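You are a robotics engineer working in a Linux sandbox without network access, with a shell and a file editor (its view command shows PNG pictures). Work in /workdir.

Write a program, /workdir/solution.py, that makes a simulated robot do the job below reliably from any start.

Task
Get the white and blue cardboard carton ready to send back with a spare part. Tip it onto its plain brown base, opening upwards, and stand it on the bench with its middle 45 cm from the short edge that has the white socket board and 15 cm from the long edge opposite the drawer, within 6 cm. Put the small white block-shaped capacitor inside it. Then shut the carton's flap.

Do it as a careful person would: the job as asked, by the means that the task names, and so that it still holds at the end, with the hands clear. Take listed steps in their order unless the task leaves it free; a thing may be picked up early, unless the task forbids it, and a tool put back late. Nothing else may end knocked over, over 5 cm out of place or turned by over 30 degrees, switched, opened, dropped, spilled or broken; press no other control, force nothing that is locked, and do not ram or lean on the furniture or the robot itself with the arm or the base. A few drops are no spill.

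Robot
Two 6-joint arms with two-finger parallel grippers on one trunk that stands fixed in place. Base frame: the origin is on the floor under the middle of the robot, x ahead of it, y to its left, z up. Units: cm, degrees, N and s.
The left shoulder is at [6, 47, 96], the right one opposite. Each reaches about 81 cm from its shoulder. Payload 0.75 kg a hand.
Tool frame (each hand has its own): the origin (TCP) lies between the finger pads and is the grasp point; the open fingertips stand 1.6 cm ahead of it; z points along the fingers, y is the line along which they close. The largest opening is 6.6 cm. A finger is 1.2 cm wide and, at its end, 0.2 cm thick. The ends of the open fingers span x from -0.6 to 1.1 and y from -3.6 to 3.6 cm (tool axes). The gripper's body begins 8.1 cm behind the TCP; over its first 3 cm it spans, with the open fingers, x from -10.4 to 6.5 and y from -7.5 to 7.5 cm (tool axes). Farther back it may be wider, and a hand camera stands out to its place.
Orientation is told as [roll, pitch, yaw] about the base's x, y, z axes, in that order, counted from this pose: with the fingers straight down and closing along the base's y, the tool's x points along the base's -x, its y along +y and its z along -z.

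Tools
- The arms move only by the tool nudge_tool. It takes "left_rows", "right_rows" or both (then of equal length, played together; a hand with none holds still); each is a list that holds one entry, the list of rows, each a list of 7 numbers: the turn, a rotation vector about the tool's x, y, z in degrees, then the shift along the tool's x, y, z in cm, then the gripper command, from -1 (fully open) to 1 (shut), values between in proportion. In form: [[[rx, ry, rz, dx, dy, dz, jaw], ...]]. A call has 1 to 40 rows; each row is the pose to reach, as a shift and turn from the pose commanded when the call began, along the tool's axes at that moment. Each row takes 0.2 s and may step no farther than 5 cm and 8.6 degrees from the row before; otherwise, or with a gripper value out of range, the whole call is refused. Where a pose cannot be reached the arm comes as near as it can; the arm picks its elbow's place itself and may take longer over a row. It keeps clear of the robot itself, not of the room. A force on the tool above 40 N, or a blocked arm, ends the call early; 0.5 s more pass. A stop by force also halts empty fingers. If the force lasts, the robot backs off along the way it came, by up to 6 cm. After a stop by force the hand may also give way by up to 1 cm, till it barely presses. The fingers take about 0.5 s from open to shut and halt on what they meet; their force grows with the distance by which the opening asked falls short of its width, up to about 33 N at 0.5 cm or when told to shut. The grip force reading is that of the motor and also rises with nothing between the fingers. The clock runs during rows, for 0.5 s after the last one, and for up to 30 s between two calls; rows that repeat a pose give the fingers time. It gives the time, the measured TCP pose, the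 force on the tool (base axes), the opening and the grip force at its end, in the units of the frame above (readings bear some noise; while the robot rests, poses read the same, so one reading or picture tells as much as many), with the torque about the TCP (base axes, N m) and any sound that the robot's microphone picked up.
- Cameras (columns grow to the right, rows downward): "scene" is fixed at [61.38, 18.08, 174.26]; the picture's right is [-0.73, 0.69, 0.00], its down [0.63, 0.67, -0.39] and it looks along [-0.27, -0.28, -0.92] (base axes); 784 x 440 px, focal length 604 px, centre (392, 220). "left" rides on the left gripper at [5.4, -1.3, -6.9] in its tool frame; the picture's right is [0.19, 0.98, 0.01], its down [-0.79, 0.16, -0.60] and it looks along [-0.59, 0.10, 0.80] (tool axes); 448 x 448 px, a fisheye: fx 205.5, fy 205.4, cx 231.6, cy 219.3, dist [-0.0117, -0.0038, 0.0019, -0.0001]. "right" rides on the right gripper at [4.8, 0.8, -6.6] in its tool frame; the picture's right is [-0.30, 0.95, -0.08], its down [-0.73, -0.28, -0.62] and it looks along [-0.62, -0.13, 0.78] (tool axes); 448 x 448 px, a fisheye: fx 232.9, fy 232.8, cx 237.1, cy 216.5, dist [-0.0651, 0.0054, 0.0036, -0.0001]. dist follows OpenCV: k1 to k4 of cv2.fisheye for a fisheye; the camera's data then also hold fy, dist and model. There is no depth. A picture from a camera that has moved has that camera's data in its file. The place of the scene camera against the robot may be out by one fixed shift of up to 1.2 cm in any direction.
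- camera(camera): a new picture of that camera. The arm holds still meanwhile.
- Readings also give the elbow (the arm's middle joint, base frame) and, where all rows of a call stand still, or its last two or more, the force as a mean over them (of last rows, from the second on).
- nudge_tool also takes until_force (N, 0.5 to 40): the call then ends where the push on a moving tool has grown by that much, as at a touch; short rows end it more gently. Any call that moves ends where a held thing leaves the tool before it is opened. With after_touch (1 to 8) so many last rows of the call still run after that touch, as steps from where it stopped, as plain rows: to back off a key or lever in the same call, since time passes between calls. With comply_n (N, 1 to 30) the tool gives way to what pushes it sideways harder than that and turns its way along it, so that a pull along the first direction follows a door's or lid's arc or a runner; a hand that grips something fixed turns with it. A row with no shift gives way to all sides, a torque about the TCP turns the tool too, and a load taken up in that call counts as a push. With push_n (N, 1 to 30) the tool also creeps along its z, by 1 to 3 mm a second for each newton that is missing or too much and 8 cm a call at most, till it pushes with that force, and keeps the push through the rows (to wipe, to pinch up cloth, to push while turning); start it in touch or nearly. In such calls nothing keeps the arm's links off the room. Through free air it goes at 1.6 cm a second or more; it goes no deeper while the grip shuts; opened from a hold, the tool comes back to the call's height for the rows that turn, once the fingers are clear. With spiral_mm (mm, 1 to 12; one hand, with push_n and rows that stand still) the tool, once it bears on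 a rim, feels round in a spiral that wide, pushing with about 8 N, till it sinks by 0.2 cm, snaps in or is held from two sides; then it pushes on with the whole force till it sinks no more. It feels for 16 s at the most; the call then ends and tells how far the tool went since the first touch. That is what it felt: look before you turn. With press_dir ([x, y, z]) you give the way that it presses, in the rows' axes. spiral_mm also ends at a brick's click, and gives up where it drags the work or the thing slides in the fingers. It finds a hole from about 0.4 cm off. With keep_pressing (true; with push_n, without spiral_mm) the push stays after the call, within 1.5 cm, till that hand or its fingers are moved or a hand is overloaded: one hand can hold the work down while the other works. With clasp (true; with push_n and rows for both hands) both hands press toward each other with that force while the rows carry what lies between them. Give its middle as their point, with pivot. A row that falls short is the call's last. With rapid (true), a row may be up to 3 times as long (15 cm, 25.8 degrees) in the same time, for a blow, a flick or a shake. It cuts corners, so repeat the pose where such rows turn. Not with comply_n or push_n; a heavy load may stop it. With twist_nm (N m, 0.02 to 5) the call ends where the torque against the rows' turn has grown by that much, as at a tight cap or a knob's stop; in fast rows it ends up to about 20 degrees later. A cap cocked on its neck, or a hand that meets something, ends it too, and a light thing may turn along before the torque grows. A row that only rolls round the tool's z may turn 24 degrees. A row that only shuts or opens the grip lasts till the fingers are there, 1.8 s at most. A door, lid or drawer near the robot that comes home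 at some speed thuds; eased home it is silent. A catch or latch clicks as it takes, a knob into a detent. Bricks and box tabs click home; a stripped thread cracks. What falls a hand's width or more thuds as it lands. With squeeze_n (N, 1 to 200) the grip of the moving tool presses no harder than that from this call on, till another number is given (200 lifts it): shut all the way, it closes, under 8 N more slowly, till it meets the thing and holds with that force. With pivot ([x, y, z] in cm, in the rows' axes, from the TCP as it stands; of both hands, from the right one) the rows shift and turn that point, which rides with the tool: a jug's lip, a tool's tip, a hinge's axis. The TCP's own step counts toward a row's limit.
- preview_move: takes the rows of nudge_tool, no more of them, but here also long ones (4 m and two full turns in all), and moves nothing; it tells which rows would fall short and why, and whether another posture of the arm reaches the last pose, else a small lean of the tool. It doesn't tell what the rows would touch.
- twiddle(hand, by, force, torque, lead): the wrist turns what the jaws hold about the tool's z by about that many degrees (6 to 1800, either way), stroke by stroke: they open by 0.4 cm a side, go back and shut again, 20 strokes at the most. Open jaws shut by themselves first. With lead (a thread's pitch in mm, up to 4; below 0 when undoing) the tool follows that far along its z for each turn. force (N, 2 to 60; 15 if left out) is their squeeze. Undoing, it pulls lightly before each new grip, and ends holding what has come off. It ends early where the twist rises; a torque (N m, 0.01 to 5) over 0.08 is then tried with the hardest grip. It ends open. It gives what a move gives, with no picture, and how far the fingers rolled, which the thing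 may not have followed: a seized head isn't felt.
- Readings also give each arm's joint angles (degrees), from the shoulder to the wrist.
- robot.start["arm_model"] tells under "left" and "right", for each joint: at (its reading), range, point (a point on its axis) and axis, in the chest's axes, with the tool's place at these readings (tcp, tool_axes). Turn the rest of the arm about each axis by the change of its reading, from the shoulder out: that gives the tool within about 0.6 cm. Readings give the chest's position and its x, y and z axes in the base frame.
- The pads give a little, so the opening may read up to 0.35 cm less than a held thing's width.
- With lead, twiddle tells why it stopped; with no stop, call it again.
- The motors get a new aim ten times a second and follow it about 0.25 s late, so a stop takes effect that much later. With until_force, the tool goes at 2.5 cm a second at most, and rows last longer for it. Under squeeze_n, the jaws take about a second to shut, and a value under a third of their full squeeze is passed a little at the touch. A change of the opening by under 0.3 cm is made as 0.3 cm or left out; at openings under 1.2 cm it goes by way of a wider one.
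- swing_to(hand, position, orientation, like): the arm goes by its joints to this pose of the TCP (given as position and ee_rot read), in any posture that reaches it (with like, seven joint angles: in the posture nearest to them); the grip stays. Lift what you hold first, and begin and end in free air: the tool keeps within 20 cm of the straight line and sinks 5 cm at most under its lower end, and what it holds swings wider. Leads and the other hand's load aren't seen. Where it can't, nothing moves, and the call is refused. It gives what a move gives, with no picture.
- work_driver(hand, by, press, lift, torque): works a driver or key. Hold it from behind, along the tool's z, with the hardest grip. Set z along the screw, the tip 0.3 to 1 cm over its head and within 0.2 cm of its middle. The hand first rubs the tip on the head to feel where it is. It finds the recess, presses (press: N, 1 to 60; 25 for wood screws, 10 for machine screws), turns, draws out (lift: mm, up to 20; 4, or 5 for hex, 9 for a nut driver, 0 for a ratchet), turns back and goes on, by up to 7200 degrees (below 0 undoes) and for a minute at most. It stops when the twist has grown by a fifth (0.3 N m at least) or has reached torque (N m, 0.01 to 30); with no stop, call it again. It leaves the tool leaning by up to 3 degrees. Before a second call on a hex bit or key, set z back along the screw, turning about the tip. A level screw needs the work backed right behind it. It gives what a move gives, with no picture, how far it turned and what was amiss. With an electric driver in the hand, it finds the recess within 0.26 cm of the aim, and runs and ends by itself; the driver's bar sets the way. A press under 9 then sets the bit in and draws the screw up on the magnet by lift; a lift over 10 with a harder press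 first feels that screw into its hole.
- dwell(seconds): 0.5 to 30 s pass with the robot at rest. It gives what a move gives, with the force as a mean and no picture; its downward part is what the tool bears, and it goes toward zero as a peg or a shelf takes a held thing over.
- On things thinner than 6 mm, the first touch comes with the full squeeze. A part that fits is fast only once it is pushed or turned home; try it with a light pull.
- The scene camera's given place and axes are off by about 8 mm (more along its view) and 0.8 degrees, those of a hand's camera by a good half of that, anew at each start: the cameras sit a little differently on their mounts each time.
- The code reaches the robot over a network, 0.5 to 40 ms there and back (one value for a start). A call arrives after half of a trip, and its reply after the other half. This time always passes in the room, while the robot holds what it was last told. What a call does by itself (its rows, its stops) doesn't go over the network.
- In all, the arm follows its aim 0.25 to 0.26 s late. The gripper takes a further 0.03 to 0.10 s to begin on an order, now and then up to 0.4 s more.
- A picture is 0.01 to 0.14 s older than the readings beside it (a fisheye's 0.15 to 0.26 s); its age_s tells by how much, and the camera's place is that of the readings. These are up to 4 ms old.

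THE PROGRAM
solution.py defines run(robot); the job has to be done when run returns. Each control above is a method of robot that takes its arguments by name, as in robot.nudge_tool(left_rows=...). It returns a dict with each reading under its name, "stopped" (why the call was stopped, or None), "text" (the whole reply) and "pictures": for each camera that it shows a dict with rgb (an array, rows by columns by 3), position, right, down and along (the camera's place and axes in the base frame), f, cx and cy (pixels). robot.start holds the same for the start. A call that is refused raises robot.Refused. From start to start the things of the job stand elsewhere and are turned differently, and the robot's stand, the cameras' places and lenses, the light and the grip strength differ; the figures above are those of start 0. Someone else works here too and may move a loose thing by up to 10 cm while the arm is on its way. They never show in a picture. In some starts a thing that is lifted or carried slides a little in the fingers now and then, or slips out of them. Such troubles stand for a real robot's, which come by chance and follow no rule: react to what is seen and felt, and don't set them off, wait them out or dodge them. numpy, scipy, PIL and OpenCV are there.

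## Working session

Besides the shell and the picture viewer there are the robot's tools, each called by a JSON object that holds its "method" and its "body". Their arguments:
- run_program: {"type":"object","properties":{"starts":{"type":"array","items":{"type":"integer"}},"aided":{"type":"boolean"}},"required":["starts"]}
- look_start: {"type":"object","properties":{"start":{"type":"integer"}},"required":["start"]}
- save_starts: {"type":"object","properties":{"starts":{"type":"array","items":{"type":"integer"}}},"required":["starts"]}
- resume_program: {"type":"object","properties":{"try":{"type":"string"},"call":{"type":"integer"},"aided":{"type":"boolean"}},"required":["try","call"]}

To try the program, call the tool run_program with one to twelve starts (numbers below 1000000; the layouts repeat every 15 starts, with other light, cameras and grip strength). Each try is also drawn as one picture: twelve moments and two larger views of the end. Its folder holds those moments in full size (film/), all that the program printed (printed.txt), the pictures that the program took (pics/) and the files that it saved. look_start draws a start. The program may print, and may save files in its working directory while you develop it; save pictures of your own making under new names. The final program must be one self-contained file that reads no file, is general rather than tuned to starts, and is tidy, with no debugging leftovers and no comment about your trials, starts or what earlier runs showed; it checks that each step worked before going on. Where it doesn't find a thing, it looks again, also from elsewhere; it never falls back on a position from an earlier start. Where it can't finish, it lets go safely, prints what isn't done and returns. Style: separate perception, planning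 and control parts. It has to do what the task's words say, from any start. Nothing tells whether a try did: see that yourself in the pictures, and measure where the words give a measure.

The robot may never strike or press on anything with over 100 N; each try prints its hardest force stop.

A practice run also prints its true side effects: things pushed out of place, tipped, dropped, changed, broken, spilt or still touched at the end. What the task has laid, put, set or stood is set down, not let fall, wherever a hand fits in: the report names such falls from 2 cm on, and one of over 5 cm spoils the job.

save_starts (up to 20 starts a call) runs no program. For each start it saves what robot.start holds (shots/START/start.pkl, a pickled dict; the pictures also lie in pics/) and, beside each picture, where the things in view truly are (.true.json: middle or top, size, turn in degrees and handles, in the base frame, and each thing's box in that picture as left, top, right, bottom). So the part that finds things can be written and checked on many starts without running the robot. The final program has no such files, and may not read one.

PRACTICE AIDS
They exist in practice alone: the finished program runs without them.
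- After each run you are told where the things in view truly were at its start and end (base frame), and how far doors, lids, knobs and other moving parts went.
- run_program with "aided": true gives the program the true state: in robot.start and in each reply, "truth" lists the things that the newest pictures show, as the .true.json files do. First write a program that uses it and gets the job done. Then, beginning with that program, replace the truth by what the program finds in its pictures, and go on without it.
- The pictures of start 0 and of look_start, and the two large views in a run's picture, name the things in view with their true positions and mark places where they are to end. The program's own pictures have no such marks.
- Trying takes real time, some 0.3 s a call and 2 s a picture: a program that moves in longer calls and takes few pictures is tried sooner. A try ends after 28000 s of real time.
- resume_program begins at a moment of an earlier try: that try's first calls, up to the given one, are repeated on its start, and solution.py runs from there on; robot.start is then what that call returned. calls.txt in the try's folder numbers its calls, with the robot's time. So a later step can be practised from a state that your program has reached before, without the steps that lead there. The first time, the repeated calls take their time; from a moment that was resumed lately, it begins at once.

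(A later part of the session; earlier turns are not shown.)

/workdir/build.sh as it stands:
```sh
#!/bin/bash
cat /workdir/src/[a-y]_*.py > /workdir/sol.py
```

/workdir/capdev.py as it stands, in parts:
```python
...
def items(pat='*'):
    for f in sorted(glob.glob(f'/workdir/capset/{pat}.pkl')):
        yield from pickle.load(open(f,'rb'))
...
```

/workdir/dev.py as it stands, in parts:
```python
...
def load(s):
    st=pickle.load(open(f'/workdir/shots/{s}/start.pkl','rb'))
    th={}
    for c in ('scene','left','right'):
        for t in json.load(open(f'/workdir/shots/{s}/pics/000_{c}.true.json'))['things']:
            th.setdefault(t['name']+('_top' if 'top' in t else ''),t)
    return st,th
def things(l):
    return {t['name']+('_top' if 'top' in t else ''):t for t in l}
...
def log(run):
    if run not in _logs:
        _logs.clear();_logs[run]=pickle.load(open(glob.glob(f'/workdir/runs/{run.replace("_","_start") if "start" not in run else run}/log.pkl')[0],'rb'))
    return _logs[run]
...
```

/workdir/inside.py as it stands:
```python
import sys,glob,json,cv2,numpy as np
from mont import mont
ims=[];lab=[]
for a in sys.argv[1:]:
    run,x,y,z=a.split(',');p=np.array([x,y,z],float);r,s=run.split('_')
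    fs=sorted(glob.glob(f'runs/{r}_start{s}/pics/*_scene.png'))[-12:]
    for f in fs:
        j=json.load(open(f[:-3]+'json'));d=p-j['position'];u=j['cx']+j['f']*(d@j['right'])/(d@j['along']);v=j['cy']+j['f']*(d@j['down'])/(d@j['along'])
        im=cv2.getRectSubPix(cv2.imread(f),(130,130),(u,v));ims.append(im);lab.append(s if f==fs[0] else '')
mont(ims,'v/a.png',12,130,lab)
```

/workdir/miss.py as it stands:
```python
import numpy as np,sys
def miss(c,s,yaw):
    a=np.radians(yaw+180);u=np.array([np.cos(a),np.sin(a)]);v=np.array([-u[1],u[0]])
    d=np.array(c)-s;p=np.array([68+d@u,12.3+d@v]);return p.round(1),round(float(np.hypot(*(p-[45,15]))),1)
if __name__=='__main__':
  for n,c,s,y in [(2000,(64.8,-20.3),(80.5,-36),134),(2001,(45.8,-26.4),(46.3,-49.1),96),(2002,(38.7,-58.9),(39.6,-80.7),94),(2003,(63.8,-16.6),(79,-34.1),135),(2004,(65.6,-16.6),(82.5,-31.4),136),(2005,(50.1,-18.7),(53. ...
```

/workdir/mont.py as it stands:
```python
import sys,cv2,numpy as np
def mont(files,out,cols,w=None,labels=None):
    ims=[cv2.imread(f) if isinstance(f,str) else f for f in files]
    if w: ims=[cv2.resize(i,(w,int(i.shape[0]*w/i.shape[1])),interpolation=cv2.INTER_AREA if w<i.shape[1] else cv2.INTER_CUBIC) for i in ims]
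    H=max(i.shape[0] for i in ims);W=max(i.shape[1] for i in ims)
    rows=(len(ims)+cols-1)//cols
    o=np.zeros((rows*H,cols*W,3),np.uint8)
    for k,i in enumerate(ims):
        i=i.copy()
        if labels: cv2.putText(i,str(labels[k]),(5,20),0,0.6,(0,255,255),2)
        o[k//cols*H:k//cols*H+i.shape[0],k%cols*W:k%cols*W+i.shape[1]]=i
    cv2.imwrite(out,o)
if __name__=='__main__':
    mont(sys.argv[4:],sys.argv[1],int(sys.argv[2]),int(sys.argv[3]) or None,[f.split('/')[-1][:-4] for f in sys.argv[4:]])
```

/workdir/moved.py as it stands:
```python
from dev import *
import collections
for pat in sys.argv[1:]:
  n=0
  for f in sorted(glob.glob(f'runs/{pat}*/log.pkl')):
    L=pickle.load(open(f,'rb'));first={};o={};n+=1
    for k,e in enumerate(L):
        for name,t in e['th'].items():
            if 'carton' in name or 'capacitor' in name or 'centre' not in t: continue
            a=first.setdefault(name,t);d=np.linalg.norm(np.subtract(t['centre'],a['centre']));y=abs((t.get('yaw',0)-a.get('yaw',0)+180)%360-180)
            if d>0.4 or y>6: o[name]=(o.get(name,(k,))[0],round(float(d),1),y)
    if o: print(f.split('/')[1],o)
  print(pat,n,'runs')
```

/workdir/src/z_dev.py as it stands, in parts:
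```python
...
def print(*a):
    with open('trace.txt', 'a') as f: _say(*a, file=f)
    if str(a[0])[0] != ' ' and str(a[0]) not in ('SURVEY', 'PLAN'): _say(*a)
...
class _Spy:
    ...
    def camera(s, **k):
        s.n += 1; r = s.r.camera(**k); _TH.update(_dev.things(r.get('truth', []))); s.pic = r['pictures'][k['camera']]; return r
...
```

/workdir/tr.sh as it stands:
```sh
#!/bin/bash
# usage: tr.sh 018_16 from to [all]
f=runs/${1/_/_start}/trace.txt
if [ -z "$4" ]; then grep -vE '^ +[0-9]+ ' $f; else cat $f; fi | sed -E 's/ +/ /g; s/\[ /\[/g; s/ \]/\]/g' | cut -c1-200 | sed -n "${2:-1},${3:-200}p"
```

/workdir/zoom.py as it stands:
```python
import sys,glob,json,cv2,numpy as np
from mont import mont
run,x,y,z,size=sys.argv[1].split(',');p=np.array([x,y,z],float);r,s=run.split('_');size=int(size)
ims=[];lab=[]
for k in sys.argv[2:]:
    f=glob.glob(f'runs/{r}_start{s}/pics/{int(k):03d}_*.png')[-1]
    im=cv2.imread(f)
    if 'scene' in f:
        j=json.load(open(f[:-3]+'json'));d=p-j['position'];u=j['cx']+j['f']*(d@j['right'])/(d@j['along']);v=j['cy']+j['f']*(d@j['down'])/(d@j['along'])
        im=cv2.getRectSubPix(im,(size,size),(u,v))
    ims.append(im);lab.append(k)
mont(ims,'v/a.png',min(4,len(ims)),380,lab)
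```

```bash
cd /workdir && python - <<'E'
import json,glob,collections
print(max(sum(t['name']=='glass fuse' and 'centre' in t for t in json.load(open(f))['things']) for f in glob.glob('shots/*/pics/*.true.json')),'fuses in one picture')
E
sed -i "s/if 'carton' in name/if 'fuse' in name or 'carton' in name/" moved.py; python moved.py 049; for r in 049_279 049_283 039_324 039_318; do echo == $r; ./tr.sh $r 1 2000 a | grep -B5 -A3 "^Setback: stopped" | cut -c1-190; done
```

```text
0 fuses in one picture
049_start253 {'insulating tape': (12, 0.4, 1.0)}
049 12 runs
== 049_279
 94 take_capacitor.ease_off r 2 t 172.4 [41.2 -5.1 78.7] F [-0. 0. -4.] w 5.32 g 0.1 
 95 take_capacitor.ease_off r 2 t 173.3 [41.3 -5. 78.7] F [10. 10. -5.] w 5.32 g 0.0 
 96 take_capacitor.ease_off r 2 t 174.2 [41.3 -5. 78.9] F [3. 3. -8.] w 5.32 g 0.0 
 97 take_capacitor.grip r 3 t 176.5 [41.3 -5. 79.] F [8. 7. -1.] w 2.32 g 10.6 
 98 take_capacitor.glide r 11 t 180.4 [45.5 -0.6 83.] F [1. 2. 1.] w 0.0 g 15.7 stopped in row 11 (right hand): the held thing left the tool
Setback: stopped in row 11 (right hand): the held thing left the tool; the commanded pose is now the measured one.
 99 give_up_capacitor.grip r 3 t 181.7 [45.5 -0.6 83.] F [-5. -7. -1.] w 1.99 g 0.1 
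 100 go.glide r 3 t 182.8 [45.2 -0.9 83.8] F [11. 14. -6.] w 1.99 g 0.0 
 101 go.swing r 28 t 189.1 [18.6 -47.3 118.7] F [6. 2. 8.] w 1.99 g 0.0 
== 049_283
 62 take_capacitor.ease_off r 2 t 106.8 [25.2 -46.8 77.3] F [-0. 0. -3.] w 5.27 g 0.1 
 63 take_capacitor.ease_off r 2 t 107.8 [25.5 -46.7 77.3] F [5. 1. -8.] w 5.3 g 0.0 
 64 take_capacitor.ease_off r 2 t 108.7 [25.8 -46.6 77.6] F [5. 2. -10.] w 5.3 g 0.0 
 65 take_capacitor.grip r 3 t 111.8 [25.8 -46.6 77.6] F [3. -0. -3.] w 2.48 g 9.8 
 66 take_capacitor.glide r 14 t 114.2 [29.3 -44.9 79.] F [-4. -2. -1.] w 0.0 g 25.4 stopped in row 6 (right hand): the held thing left the tool
Setback: stopped in row 6 (right hand): the held thing left the tool; the commanded pose is now the measured one.
 67 give_up_capacitor.grip r 3 t 115.5 [29.3 -44.9 79.] F [-4. -2. -1.] w 2.01 g 0.0 
 68 go.glide r 3 t 116.7 [29.2 -45. 80.3] F [4. 1. -11.] w 2.01 g 0.0 
 69 go.swing r 21 t 121.6 [21.1 -47.1 116.9] F [2. 2. -7.] w 2.01 g 0.1 
== 039_324
 121 take_capacitor.ease_off r 2 t 248.8 [53.9 -0.1 77.3] F [4. 2. -2.] w 6.54 g 0.0 
 122 take_capacitor.ease_off r 2 t 249.8 [53.8 -0.1 77.3] F [-1. 1. -5.] w 6.54 g 0.0 
 123 take_capacitor.ease_off r 2 t 250.7 [53.9 -0. 77.4] F [-4. -3. -6.] w 6.54 g 0.1 
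 124 take_capacitor.grip r 3 t 253.0 [53.9 -0. 77.4] F [-0. 1. -1.] w 4.82 g 11.2 
 125 take_capacitor.glide r 7 t 254.9 [54. 0.2 79.5] F [3. 4. -1.] w 2.04 g 0.0 stopped in row 4 (right hand): the held thing left the tool
Setback: stopped in row 4 (right hand): the held thing left the tool; the commanded pose is now the measured one.
 126 go.glide r 3 t 256.1 [53.9 0. 79.5] F [5. 6. -8.] w 0.0 g 22.3 
 127 go.swing r 5 t 257.7 [53.8 -0.2 79.9] F [19. 16. -7.] w 0.0 g 22.9 
 128 touch.glide r 5 t 259.2 [53.9 0.1 79.] F [-11. -8. 10.] w 0.0 g 22.2 
== 039_318
 217 take_capacitor.glide r 7 t 451.1 [53.2 -5.3 80.2] F [4. 5. -9.] w 5.11 g 12.3 
 drop 7.7
PLAN reach into the carton right 7.7 z [-0.2 -0.4 -0.9]
 218 go.glide r 3 t 453.2 [53.2 -5.3 81.7] F [7. 5. -8.] w 4.99 g 12.5 
 219 go.swing r 29 t 457.8 [59.7 -11.9 87.6] F [7. 5. 2.] w 2.46 g 0.1 stopped in row 18 (right hand): the held thing left the tool
Setback: stopped in row 18 (right hand): the held thing left the tool; the commanded pose is now the measured one.
 220 go.swing r 17 t 461.9 [53.6 -5.2 82.2] F [0. -1. 3.] w 0.0 g 19.5 
 221 touch.glide r 5 t 463.4 [53.4 -5. 79.2] F [4. 2. 5.] w 0.0 g 20.0 
 222 touch.glide r 3 t 464.5 [53.4 -5. 78.9] F [4. 1. 5.] w 0.0 g 19.6 
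```

```bash
cd /workdir && python - <<'E'
from dev import *
import itertools
L=log('039_321');print([k for k,_ in itertools.groupby(tuple(e['th']['glass fuse']['centre']) for e in L if 'glass fuse' in e['th'])][:6])
for run,name in (('038_1006','spirit pad tin'),('032_246','insulating tape'),('034_275','insulating tape'),('038_314','plastic cup')):
    L=log(run);p=None
    for k,e in enumerate(L):
        c=e['th'].get(name,{}).get('centre')
        if c!=p: print(run,k,e['n'],c,e['who'][-6:-2]);p=c
E
./tr.sh 038_1006 1 500 | grep -v "cap \|gauge\|drop" | cut -c1-150 | sed -n '18,62p'
```

```text
[(71.8, -40.8, 77.1), (61.2, -43.6, 77.1), (71.8, -40.8, 77.1), (61.2, -43.6, 77.1), (71.8, -40.8, 77.1)]
038_1006 1 7 [57.7, -14.5, 77.5] ['get_bearings', 'check_carton', 'w', '_refit']
038_1006 66 342 [58.8, -14.0, 77.5] ['close_in', 'check_carton', 'w', '_refit']
038_1006 71 359 [59.6, -13.2, 77.5] ['close_in', 'check_carton', 'w', '_refit']
038_1006 79 375 [60.6, -12.8, 77.5] ['stand_carton', 'check_hold', 'w', '_refit']
032_246 1 6 [64.0, 6.2, 76.3] ['get_bearings', 'check_carton', 'w', '_refit']
032_246 14 38 [64.2, 8.9, 76.3] ['clear_hands', '<lambda>', 'give_up_carton', 'refind_carton']
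034_275 1 6 [54.2, -9.2, 77.8] ['get_bearings', 'check_carton', 'w', '_refit']
034_275 14 38 [56.0, -9.3, 77.8] ['stand_carton', 'check_hold', 'w', '_refit']
038_314 1 5 [47.9, 7.0, 81.3] ['get_bearings', 'check_carton', 'w', '_refit']
038_314 40 168 [48.4, 7.3, 81.3] ['_tumble', 'check_carton', 'w', '_refit']
PLAN take the capacitor right 0.0 z [-0.2 0. -1.]
PLAN take the capacitor right 0.2 z [-0.2 0. -1.]
PLAN take the capacitor right 0.3 z [-0.2 0. -1.]
 tumble cost 0.0
PLAN take a look left 0.1 z [-0.1 -0.4 -0.9]
 refit 29 [100. 100. 99. 28.] [45.5 -17.3 81.3] tilt 0.5 flap 117.7 | true low 76.5 tilt 0.1 flap 116.9 err [-0.3 0.6 0.9][-0.4 -1.5 1.3] mis [2.1 -2.
Setback: dev tumble.
SURVEY 30 [45.5 -17.3 81.3] tilt 0.5 flap 117.7 | true low 76.5 tilt 0.1 flap 116.9 err [-0.2 0.6 0.8][-0.4 -1.5 1.3] bench 77.7 miss 0.4 cup [13. 18.
PLAN take the capacitor right 1.8 z [0.2 0.2 -1.]
PLAN take the capacitor right 4.2 z [0.3 0.2 -0.9]
PLAN take the capacitor right 2.2 z [-0.3 -0.2 -0.9]
 tumble cost 0.0
PLAN take a look left 0.1 z [-0.1 -0.4 -0.9]
 refit 34 [100. 100. 100. 30.] [45.8 -17.8 81.3] tilt 0.5 flap 117.6 | true low 76.5 tilt 0.3 flap 117.1 err [-0.3 0.1 0.5][-0.3 -1.5 1.3] mis [2.3 -2
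Setback: dev tumble.
SURVEY 35 [45.8 -17.8 81.3] tilt 0.5 flap 117.6 | true low 76.5 tilt 0.3 flap 117.1 err [-0.2 0. 0.4][-0.3 -1.5 1.3] bench 77.7 miss 1.0 cup [13. 18.6
PLAN take the capacitor right 0.8 z [0.3 0.1 -0.9]
PLAN take the capacitor right 1.1 z [0.3 0.2 -0.9]
PLAN take the capacitor right 0.9 z [0.3 0.2 -0.9]
 tumble cost 0.0
PLAN take a look left 0.1 z [-0.1 -0.4 -0.9]
 refit 39 [100. 100. 100. 30.] [45.8 -17.8 81.3] tilt 0.5 flap 117.7 | true low 76.5 tilt 0.3 flap 117.1 err [-0.2 0. 0.5][-0.3 -1.5 1.3] mis [2.5 -2.
Setback: dev tumble.
SURVEY 40 [45.8 -17.8 81.3] tilt 0.5 flap 117.7 | true low 76.5 tilt 0.3 flap 117.1 err [-0.2 0. 0.5][-0.3 -1.5 1.3] bench 77.7 miss 1.0 cup [13. 18.6
PLAN take the capacitor right 3.2 z [-0. 0.4 -0.9]
PLAN take the capacitor right 5.9 z [0. -0.2 -1.]
PLAN take the capacitor right 3.0 z [0.1 -0.2 -1.]
Setback: the arm fell short of its aim.
SURVEY 43 [45.9 -18.6 81.3] tilt 0.5 flap 117.9 | true low 76.5 tilt 0.1 flap 117.7 err [-0.3 0.5 0.4][-0.4 -1.5 1.3] bench 77.7 miss 1.8 cup [13. 18.
PLAN take the capacitor right 3.0 z [-0.1 0.3 -1.]
PLAN take the capacitor right 5.4 z [-0.3 -0.2 -0.9]
PLAN take the capacitor right 2.1 z [0.2 -0.2 -1.]
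Setback: the arm fell short of its aim.
SURVEY 46 [45.8 -18.8 81.3] tilt 0.6 flap 119.1 | true low 76.5 tilt 0.0 flap 118.0 err [-0.4 0.5 0.5][-0.4 -1.4 1.3] bench 77.7 miss 2.0 cup [13. 18.
PLAN take the capacitor right 2.8 z [-0.2 0.3 -0.9]
PLAN take the capacitor right 3.3 z [-0.2 0.4 -0.9]
PLAN take the capacitor right 2.2 z [-0.2 0.3 -0.9]
Setback: the capacitor is not in the hand.
SURVEY 49 [45.8 -18.9 81.3] tilt 0.5 flap 119.1 | true low 76.5 tilt 0.0 flap 118.0 err [-0.3 0.5 0.4][-0.4 -1.5 1.3] bench 77.7 miss 2.0 cup [13. 18.
PLAN take the capacitor right 4.6 z [-0.2 0.4 -0.9]
PLAN take the capacitor right 4.1 z [-0.3 0.2 -0.9]
PLAN take the capacitor right 3.4 z [-0.2 -0.3 -0.9]
Setback: the capacitor is not in the hand.
SURVEY 52 [45.8 -18.9 81.3] tilt 0.5 flap 119.1 | true low 76.5 tilt 0.0 flap 118.1 err [-0.3 0.4 0.9][-0.4 -1.4 1.3] bench 77.7 miss 2.1 cup [13. 18.
PLAN take the capacitor right 4.3 z [-0.2 0.2 -1.]
```

```bash
cd /workdir && ./build.sh && cp sol.py solution.py && cp sol.py safe_050.py && python -c "import solution" && awk 'length>120' solution.py | wc -l; diff safe_040.py solution.py
```

```text
0
1467c1467,1468
<     """How near the carton may swing to its neighbours as the pads turn it flat against them."""
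---
>     """How near the carton may swing to its neighbours as the pads turn it flat against them.
>     The flap lags behind such a jerk, so no part is counted on to rise over them."""
1469c1470,1472
<         return ramp(scene.things_distance(outline(replace(scene.carton, pose=poses))), 2.0, -2.0) ** 2
---
>         points = outline(replace(scene.carton, pose=poses))
>         points[..., 2] = np.minimum(points[..., 2], outline(scene.carton)[:, 2])
>         return ramp(scene.things_distance(points), 2.0, -2.0) ** 2
```

{"method": "run_program", "body": {"starts": [3000,3001,3002,3003,3004,3005,3006,3007,3008,3009,3010,3011]}}

```text
start 3000: the program ran to its end; ended at 274 s after 157 calls; force stops 0; side effects: none; picture: runs/050_start3000/film.png
truly, at the start (base frame, cm): torch carton middle [45.8, 5.2, 78.5], turned 141.0 degrees; bench back strip top [81.7, -27.6, 75.0], turned 141.0 degrees; fan capacitor middle [48.7, -10.8, 75.9], turned 112.0 degrees; torch carton top [45.8, 5.2, 75.2], turned 141.0 degrees; carton flap middle [48.1, 3.3, 87.0], turned to 68.9 degrees (shut 0.0, open 150.0); plastic cup middle [36.9, 12.2, 79.6], turned 176.0 degrees
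truly, at the end (base frame, cm): torch carton middle [63.7, -14.2, 78.5], turned 142.0 degrees; bench back strip top [81.7, -27.6, 75.0], turned 141.0 degrees; carton flap middle [63.4, -13.9, 81.9], turned to -0.0 degrees (shut 0.0, open 150.0)
truly, parts that move: carton flap turns from 0 (shut) to 150 (open) degrees: 68.9 at the start, -0 to 110 on the way, -0 at the end; iron mains switch turns from -12 (shut) to 12 (open) degrees: -12 at the start, -12 to -12 on the way, -12 at the end
The carton stands packed and shut at its place.

start 3001: the program ran to its end; ended at 310 s after 167 calls; force stops 0; side effects: none; picture: runs/050_start3001/film.png
truly, at the start (base frame, cm): torch carton middle [45.9, -0.2, 81.6], turned 71.0 degrees; bench back strip top [45.6, -37.6, 76.6], turned 95.0 degrees; fan capacitor middle [31.4, 2.6, 77.5], turned -47.0 degrees; torch carton top [46.9, 2.9, 81.6], turned 71.0 degrees; carton flap middle [43.0, -8.6, 77.8], turned to 78.9 degrees (shut 0.0, open 150.0); plastic cup middle [46.6, 16.6, 81.1], turned 131.0 degrees
truly, at the end (base frame, cm): torch carton middle [43.6, -15.5, 80.0], turned 96.0 degrees; bench back strip top [45.6, -37.6, 76.6], turned 95.0 degrees; fan capacitor middle [44.4, -16.8, 77.7], turned -177.0 degrees; torch carton top [43.6, -15.5, 76.8], turned 96.0 degrees; carton flap middle [43.6, -15.1, 83.5], turned to -0.0 degrees (shut 0.0, open 150.0)
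truly, parts that move: carton flap turns from 0 (shut) to 150 (open) degrees: 78.9 at the start, -0 to 113 on the way, -0 at the end; iron mains switch turns from -12 (shut) to 12 (open) degrees: -12 at the start, -12 to -12 on the way, -12 at the end
Setback: the capacitor is not where it was seen.
The carton stands packed and shut at its place.

start 3002: the program ran to its end; ended at 394 s after 217 calls; force stops 0; side effects: fan capacitor was let fall 2 cm into its place; picture: runs/050_start3002/film.png
truly, at the start (base frame, cm): torch carton middle [47.4, 4.4, 78.5], turned 135.0 degrees; bench back strip top [80.0, -31.6, 75.1], turned 135.0 degrees; fan capacitor middle [42.2, -6.9, 76.0], turned -131.0 degrees; torch carton top [47.4, 4.4, 75.2], turned 135.0 degrees; carton flap middle [49.8, 2.0, 87.2], turned to 73.6 degrees (shut 0.0, open 150.0); plastic cup middle [42.7, 15.2, 79.6], turned 164.0 degrees
truly, at the end (base frame, cm): torch carton middle [66.9, -17.8, 78.5], turned 135.0 degrees; carton flap middle [66.6, -17.5, 82.0], turned to -0.0 degrees (shut 0.0, open 150.0)
truly, parts that move: carton flap turns from 0 (shut) to 150 (open) degrees: 73.6 at the start, -0 to 115.2 on the way, -0 at the end; iron mains switch turns from -12 (shut) to 12 (open) degrees: -12 at the start, -12 to -12 on the way, -12 at the end
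Setback: the capacitor is not where it was seen.
Setback: stopped in row 7 (right hand): the held thing left the tool; the commanded pose is now the measured one.
The carton stands packed and shut at its place.

start 3003: the program ran to its end; ended at 281 s after 160 calls; force stops 0; side effects: none; picture: runs/050_start3003/film.png
truly, at the start (base frame, cm): torch carton middle [56.7, -4.7, 82.1], turned 45.0 degrees; bench back strip top [81.4, -34.5, 76.2], turned 136.0 degrees; fan capacitor middle [50.1, -14.7, 77.1], turned 16.0 degrees; torch carton top [55.0, -1.9, 82.0], turned 45.0 degrees; carton flap middle [61.0, -12.7, 77.2], turned to 92.1 degrees (shut 0.0, open 150.0); plastic cup middle [48.2, 8.4, 80.7], turned 79.0 degrees
truly, at the end (base frame, cm): torch carton middle [65.5, -20.3, 79.6], turned 136.0 degrees; bench back strip top [81.4, -34.5, 76.2], turned 136.0 degrees; fan capacitor middle [67.8, -21.2, 77.2], turned 141.0 degrees; carton flap middle [65.2, -20.0, 83.1], turned to -0.0 degrees (shut 0.0, open 150.0)
truly, parts that move: carton flap turns from 0 (shut) to 150 (open) degrees: 92.1 at the start, -0 to 115.3 on the way, -0 at the end
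Setback: the carton is not where it was seen.
The carton stands packed and shut at its place.

start 3004: the program ran to its end; ended at 269 s after 154 calls; force stops 0; side effects: none; picture: runs/050_start3004/film.png
truly, at the start (base frame, cm): torch carton middle [36.3, 9.5, 79.4], turned 91.0 degrees; bench back strip top [34.9, -39.1, 75.9], turned 91.0 degrees; fan capacitor middle [26.6, 3.4, 76.8], turned 108.0 degrees; torch carton top [36.3, 9.5, 76.1], turned 91.0 degrees; carton flap middle [36.4, 5.3, 88.2], turned to 81.7 degrees (shut 0.0, open 150.0); plastic cup middle [40.0, 19.3, 80.4], turned 89.0 degrees
truly, at the end (base frame, cm): torch carton middle [36.7, -17.5, 79.4], turned 76.0 degrees; bench back strip top [34.9, -39.1, 75.9], turned 91.0 degrees; fan capacitor middle [36.0, -16.8, 77.0], turned -106.0 degrees; torch carton top [36.7, -17.5, 76.1], turned 76.0 degrees; carton flap middle [36.8, -17.0, 82.8], turned to -0.0 degrees (shut 0.0, open 150.0)
truly, parts that move: carton flap turns from 0 (shut) to 150 (open) degrees: 81.7 at the start, -0 to 119.9 on the way, -0 at the end; iron mains switch turns from -12 (shut) to 12 (open) degrees: -12 at the start, -12 to -12 on the way, -12 at the end
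Setback: the carton is not where it was seen.
The carton stands packed and shut at its place.

start 3005: the program ran to its end; ended at 240 s after 135 calls; force stops 0; side effects: none; picture: runs/050_start3005/film.png
truly, at the start (base frame, cm): torch carton middle [52.2, -1.9, 80.5], turned 141.0 degrees; bench back strip top [80.5, -36.0, 75.4], turned 134.0 degrees; fan capacitor middle [45.8, -15.4, 76.3], turned -31.0 degrees; torch carton top [49.7, 0.2, 80.4], turned 141.0 degrees; carton flap middle [58.9, -7.4, 77.5], turned to 69.3 degrees (shut 0.0, open 150.0); plastic cup middle [46.3, 9.3, 79.9], turned 143.0 degrees
truly, at the end (base frame, cm): torch carton middle [64.9, -21.4, 78.8], turned 133.0 degrees; bench back strip top [80.5, -36.0, 75.4], turned 134.0 degrees; fan capacitor middle [65.7, -20.8, 76.5], turned -44.0 degrees; torch carton top [64.9, -21.4, 75.6], turned 133.0 degrees; carton flap middle [64.6, -21.0, 82.3], turned to -0.0 degrees (shut 0.0, open 150.0)
truly, parts that move: carton flap turns from 0 (shut) to 150 (open) degrees: 69.3 at the start, -0 to 122.3 on the way, -0 at the end; iron mains switch turns from -12 (shut) to 12 (open) degrees: -12 at the start, -12 to -12 on the way, -12 at the end
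The carton stands packed and shut at its place.

start 3006: the program ran to its end; ended at 256 s after 148 calls; force stops 0; side effects: none; picture: runs/050_start3006/film.png
truly, at the start (base frame, cm): torch carton middle [52.1, 2.5, 81.8], turned 54.0 degrees; bench back strip top [80.6, -25.5, 75.9], turned 141.0 degrees; fan capacitor middle [47.1, -5.7, 76.8], turned 179.0 degrees; carton flap middle [58.6, -3.7, 77.2], turned to 87.7 degrees (shut 0.0, open 150.0); plastic cup middle [39.4, 14.6, 80.4], turned 172.0 degrees
truly, at the end (base frame, cm): torch carton middle [62.6, -12.8, 79.3], turned 141.0 degrees; bench back strip top [80.6, -25.5, 75.9], turned 141.0 degrees; torch carton top [62.6, -12.8, 76.1], turned 141.0 degrees; carton flap middle [62.3, -12.5, 82.8], turned to -0.0 degrees (shut 0.0, open 150.0)
truly, parts that move: carton flap turns from 0 (shut) to 150 (open) degrees: 87.7 at the start, -0 to 111.6 on the way, -0 at the end; iron mains switch turns from -12 (shut) to 12 (open) degrees: -12 at the start, -12 to -12 on the way, -12 at the end
The carton stands packed and shut at its place.

start 3007: the program ran to its end; ended at 211 s after 132 calls; force stops 0; side effects: none; picture: runs/050_start3007/film.png
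truly, at the start (base frame, cm): torch carton middle [38.9, -32.2, 79.5], turned 94.0 degrees; bench back strip top [39.6, -80.7, 76.1], turned 94.0 degrees; fan capacitor middle [41.3, -43.1, 77.0], turned -160.0 degrees; torch carton top [38.9, -32.2, 76.3], turned 94.0 degrees; carton flap middle [39.1, -35.3, 88.2], turned to 70.5 degrees (shut 0.0, open 150.0); insulating tape middle [48.5, -46.7, 77.1], turned 45.0 degrees; top second small parts cabinet drawer middle [32.8, 90.5, 113.5], slid to 0.0 (shut 0.0, open 12.5); spirit pad tin middle [52.1, -57.1, 77.1], turned 104.0 degrees
truly, at the end (base frame, cm): torch carton middle [38.3, -58.5, 79.5], turned 94.0 degrees; bench back strip top [39.6, -80.7, 76.1], turned 94.0 degrees; carton flap middle [38.3, -58.1, 83.0], turned to -0.0 degrees (shut 0.0, open 150.0)
truly, parts that move: carton flap turns from 0 (shut) to 150 (open) degrees: 70.5 at the start, -0 to 113.7 on the way, -0 at the end; top second small parts cabinet drawer slides from 0 (shut) to 125 (open) mm: 0 at the start, 0 to 0 on the way, 0 at the end; iron mains switch turns from -12 (shut) to 12 (open) degrees: -12 at the start, -12 to -12 on the way, -12 at the end; top left small parts cabinet drawer slides from 0 (shut) to 125 (open) mm: 0 at the start, 0 to 0 on the way, 0 at the end
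The carton stands packed and shut at its place.

start 3008: the program ran to its end; ended at 290 s after 174 calls; force stops 0; side effects: none; picture: runs/050_start3008/film.png
truly, at the start (base frame, cm): torch carton middle [46.4, 1.8, 80.0], turned 135.0 degrees; bench back strip top [79.0, -34.2, 76.5], turned 135.0 degrees; fan capacitor middle [47.4, -8.4, 77.4], turned 23.0 degrees; torch carton top [46.4, 1.8, 76.7], turned 135.0 degrees; carton flap middle [49.3, -1.2, 88.8], turned to 81.7 degrees (shut 0.0, open 150.0); plastic cup middle [38.8, 9.8, 81.0], turned 110.0 degrees
truly, at the end (base frame, cm): torch carton middle [62.4, -18.8, 80.0], turned 90.0 degrees; bench back strip top [79.0, -34.2, 76.5], turned 135.0 degrees; carton flap middle [62.4, -18.4, 83.4], turned to -0.0 degrees (shut 0.0, open 150.0)
truly, parts that move: carton flap turns from 0 (shut) to 150 (open) degrees: 81.7 at the start, -0 to 121.9 on the way, -0 at the end; iron mains switch turns from -12 (shut) to 12 (open) degrees: -12 at the start, -12 to -12 on the way, -12 at the end
Setback: the carton is not where it was seen.
The carton stands packed and shut at its place.

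start 3009: the program ran to its end; ended at 305 s after 172 calls; force stops 0; side effects: none; picture: runs/050_start3009/film.png
truly, at the start (base frame, cm): torch carton middle [56.2, -3.1, 81.3], turned 133.0 degrees; bench back strip top [82.5, -31.4, 76.3], turned 136.0 degrees; fan capacitor middle [42.0, -5.6, 77.2], turned -169.0 degrees; torch carton top [53.9, -0.7, 81.3], turned 133.0 degrees; carton flap middle [62.3, -9.6, 77.3], turned to 81.0 degrees (shut 0.0, open 150.0); plastic cup middle [46.8, 10.2, 80.8], turned 118.0 degrees
truly, at the end (base frame, cm): torch carton middle [65.4, -16.6, 79.7], turned 135.0 degrees; bench back strip top [82.5, -31.4, 76.3], turned 136.0 degrees; fan capacitor middle [66.7, -18.1, 77.3], turned -65.0 degrees; torch carton top [65.4, -16.6, 76.4], turned 135.0 degrees; carton flap middle [65.1, -16.3, 83.2], turned to -0.0 degrees (shut 0.0, open 150.0)
truly, parts that move: carton flap turns from 0 (shut) to 150 (open) degrees: 81 at the start, -0 to 114.4 on the way, -0 at the end; iron mains switch turns from -12 (shut) to 12 (open) degrees: -12 at the start, -12 to -12 on the way, -12 at the end
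Setback: the capacitor is not where it was seen.
The carton stands packed and shut at its place.

start 3010: the program ran to its end; ended at 240 s after 136 calls; force stops 0; side effects: none; picture: runs/050_start3010/film.png
truly, at the start (base frame, cm): torch carton middle [54.0, -1.7, 78.7], turned 50.0 degrees; bench back strip top [20.9, -37.2, 75.3], turned 50.0 degrees; fan capacitor middle [36.7, -3.8, 76.2], turned -160.0 degrees; torch carton top [54.0, -1.7, 75.4], turned 50.0 degrees; carton flap middle [51.3, -4.9, 87.6], turned to 81.7 degrees (shut 0.0, open 150.0); spirit pad tin middle [45.8, -28.0, 76.2], turned 84.0 degrees
truly, at the end (base frame, cm): torch carton middle [33.6, -19.6, 78.7], turned 51.0 degrees; bench back strip top [20.9, -37.2, 75.3], turned 50.0 degrees; fan capacitor middle [33.8, -20.0, 76.3], turned -129.0 degrees; carton flap middle [33.8, -19.3, 82.2], turned to -0.0 degrees (shut 0.0, open 150.0); green battery middle [25.9, -60.7, 76.8], turned 38.0 degrees
truly, parts that move: carton flap turns from 0 (shut) to 150 (open) degrees: 81.7 at the start, -0 to 134.8 on the way, -0 at the end; iron mains switch turns from -12 (shut) to 12 (open) degrees: -12 at the start, -12 to -12 on the way, -12 at the end
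The carton stands packed and shut at its place.

start 3011: the program ran to its end; ended at 302 s after 167 calls; force stops 0; side effects: none; picture: runs/050_start3011/film.png
truly, at the start (base frame, cm): torch carton middle [54.4, -1.6, 82.1], turned -13.0 degrees; bench back strip top [82.0, -29.9, 75.9], turned 138.0 degrees; fan capacitor middle [48.5, -5.9, 76.8], turned -103.0 degrees; torch carton top [51.9, 0.5, 82.7], turned -13.0 degrees; carton flap middle [60.4, -7.0, 76.7], turned to 80.1 degrees (shut 0.0, open 150.0); plastic cup middle [43.1, 7.9, 80.4], turned 145.0 degrees
truly, at the end (base frame, cm): torch carton middle [63.8, -16.0, 79.3], turned 138.0 degrees; bench back strip top [82.0, -29.9, 75.9], turned 138.0 degrees; torch carton top [63.8, -16.0, 76.1], turned 138.0 degrees; carton flap middle [63.5, -15.7, 82.8], turned to -0.0 degrees (shut 0.0, open 150.0)
truly, parts that move: carton flap turns from 0 (shut) to 150 (open) degrees: 80.1 at the start, -0 to 111.1 on the way, -0 at the end; iron mains switch turns from -12 (shut) to 12 (open) degrees: -12 at the start, -12 to -12 on the way, -12 at the end
Setback: stopped in row 6 (right hand): the held thing left the tool; the commanded pose is now the measured one.
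The carton stands packed and shut at its place.
```

```bash
cd /workdir && python - <<'E'
from miss import miss
for n,c,s,y in [(3000,(63.7,-14.2),(81.7,-27.6),141),(3001,(43.6,-15.5),(45.6,-37.6),95),(3002,(66.9,-17.8),(80,-31.6),135),(3003,(65.5,-20.3),(81.4,-34.5),136),(3004,(36.7,-17.5),(34.9,-39.1),91),(3005,(64.9,-21.4),(80.5,-36),134),(3006,(62.6,-12.8),(80.6,-25.5),141),(3007,(38.3,-58.5),(39.6,-80.7),94),(3008,(62.4,-18.8),(79,-34.2),135),(3009,(65.4,-16.6),(82.5,-31.4),136),(3010,(33.6,-19.6),(20.9,-37.2),50),(3011,(63.8,-16),(82,-29.9),138)]: print(n,*miss(c,s,y),end=' | ')
E
sed -i 's/\[-12:\]/[-NN:]/; s/,12,130/,12,130/; s/^ims=\[\]/NN=4;ims=[]/' inside.py; python inside.py 050_3000,63.7,-14.2,78.5 050_3002,66.9,-17.8,78.5 050_3006,62.6,-12.8,79.3 050_3007,38.3,-58.5,79.5 050_3008,62.4,-18.8,80 050_3011,63.8,-16,79.3; cp v/a.png v/b.png;  ls runs/050_start3002/pics/*.png | xargs -n1 basename | tail -32 | tr '\n' ' '
```

```text
3000 [45.6 11.4] 3.7 | 3001 [45.8 12.2] 2.9 | 3002 [49.  12.8] 4.5 | 3003 [46.7 11.5] 3.9 | 3004 [46.4 14.5] 1.5 | 3005 [46.7 11.2] 4.1 | 3006 [46.  10.8] 4.3 | 3007 [45.8 12.6] 2.6 | 3008 [45.4 11.5] 3.6 | 3009 [45.4 11.1] 4.0 | 3010 [46.4 10.7] 4.5 | 3011 [45.2 10.5] 4.6 | 134_right.png 137_scene.png 138_right.png 140_scene.png 141_right.png 144_scene.png 145_right.png 151_scene.png 152_right.png 154_scene.png 155_right.png 157_scene.png 158_right.png 171_scene.png 174_right.png 177_right.png 195_scene.png 196_right.png 199_scene.png 200_right.png 212_scene.png 213_right.png 215_scene.png 220_scene.png 221_right.png 225_scene.png 226_right.png 228_scene.png 229_right.png 240_scene.png 241_right.png 243_scene.png 
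```

View /workdir/v/b.png

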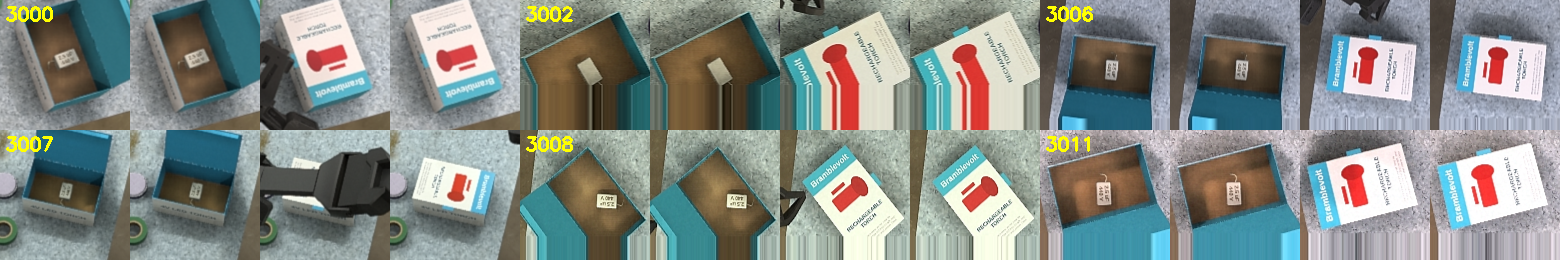

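```bash
cd /workdir && python zoom.py 050_3002,64,-15,78,150 177 196 200 213; sed -n '172,188p' runs/050_start3002/calls.txt | cut -c1-60 | tr '\n' '|'
```

```text
172 316.7 s nudge_tool|173 318.9 s nudge_tool|174 318.9 s camera|175 319.1 s camera|176 320.5 s nudge_tool|177 321.8 s nudge_tool|178 323.3 s nudge_tool|179 324.5 s nudge_tool|180 325.6 s nudge_tool|181 326.7 s nudge_tool|182 327.9 s nudge_tool|183 329.0 s nudge_tool|184 330.1 s nudge_tool|185 331.9 s nudge_tool|186 335.1 s nudge_tool|187 335.1 s camera|188 335.3 s camera|
```

View /workdir/v/a.png

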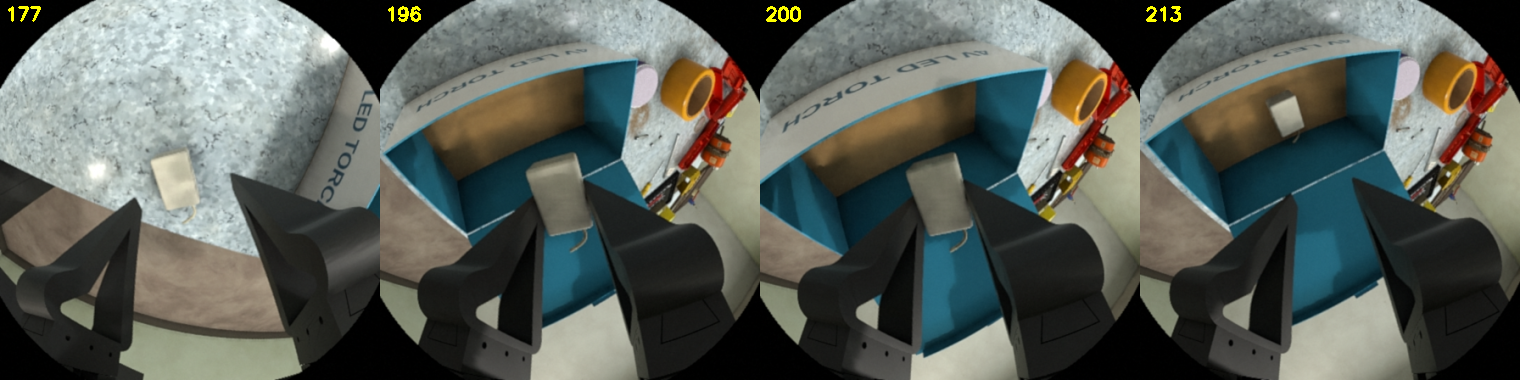

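```bash
cd /workdir && cat > solution.py <<'E'
import sys; sys.path.insert(0,'/workdir')
import numpy as np, dev
def run(robot):
    print([robot.start.get('right_'+k) for k in ('position','ee_rot','width','force','joint angles')])
    for c in ('scene','right'):
        T=dev.things(robot.camera(camera=c)['truth']); print({k:v for k,v in T.get('fan capacitor',{}).items() if k in ('centre','tilt','foot_top_z')}, T.get('carton flap',{}).get('now'))
E
```

```text
(no output)
```

{"method": "resume_program", "body": {"try": "050_start3002", "call": 184, "aided": true}}

```text
start 3002: the program ran to its end; ended at 330 s after 2 calls; force stops 0; side effects: capacitor box is still touched; picture: runs/051_start3002/film.png
truly, at the start (base frame, cm): torch carton middle [47.4, 4.4, 78.5], turned 135.0 degrees; bench back strip top [80.0, -31.6, 75.1], turned 135.0 degrees; fan capacitor middle [42.2, -6.9, 76.0], turned -131.0 degrees; torch carton top [47.4, 4.4, 75.2], turned 135.0 degrees; carton flap middle [49.8, 2.0, 87.2], turned to 73.6 degrees (shut 0.0, open 150.0); plastic cup middle [42.7, 15.2, 79.6], turned 164.0 degrees
truly, at the end (base frame, cm): torch carton middle [66.9, -17.8, 78.5], turned 135.0 degrees; fan capacitor middle [67.5, -18.5, 78.2], turned 129.0 degrees; carton flap middle [72.1, -23.0, 87.0], turned to 115.2 degrees (shut 0.0, open 150.0); spirit pad tin middle [78.3, -7.5, 76.0], turned -179.0 degrees; insulating tape middle [66.3, 1.5, 76.0], turned 126.0 degrees; glass fuse middle [88.7, -12.1, 75.4], turned -147.0 degrees; tape roll middle [87.2, -0.7, 77.4], turned 119.0 degrees; glass fuse middle [94.4, -10.6, 75.4], turned -111.0 degrees; fan rotor middle [68.1, 19.6, 76.8], turned -140.0 degrees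; green battery middle [104.6, -29.6, 76.6], turned 168.0 degrees; red screwdriver middle [92.4, 17.9, 75.9], turned 45.0 degrees; plastic cup middle [42.7, 15.2, 79.6], turned 164.0 degrees; torch barrel middle [99.4, 7.0, 76.4], turned -177.0 degrees; yellow screwdriver middle [108.0, -18.3, 75.8], turned 118.0 degrees; steel rod middle [108.4, -10.4, 75.5], turned 144.0 degrees
truly, parts that move: carton flap turns from 0 (shut) to 150 (open) degrees: 73.6 at the start, 73.6 to 115.2 on the way, 115.2 at the end; iron mains switch turns from -12 (shut) to 12 (open) degrees: -12 at the start, -12 to -12 on the way, -12 at the end
[[66.92, -18.93, 78.76], [23.9, -25.9, -44.8], 2.36, [-4.4, -1.9, 5.6], [29.4, 59.7, 0.0, 51.4, -24.9, 40.4, 83.7]]
{'centre': [67.5, -18.5, 78.2], 'tilt': 134, 'foot_top_z': [75.5, 80.9]} 115.2
{'centre': [67.5, -18.5, 78.2], 'tilt': 134, 'foot_top_z': [75.5, 80.9]} 115.2
```

```bash
cd /workdir && cp safe_050.py solution.py && cmp solution.py runs/050_start3002/solution.py
```

```text
(no output)
```

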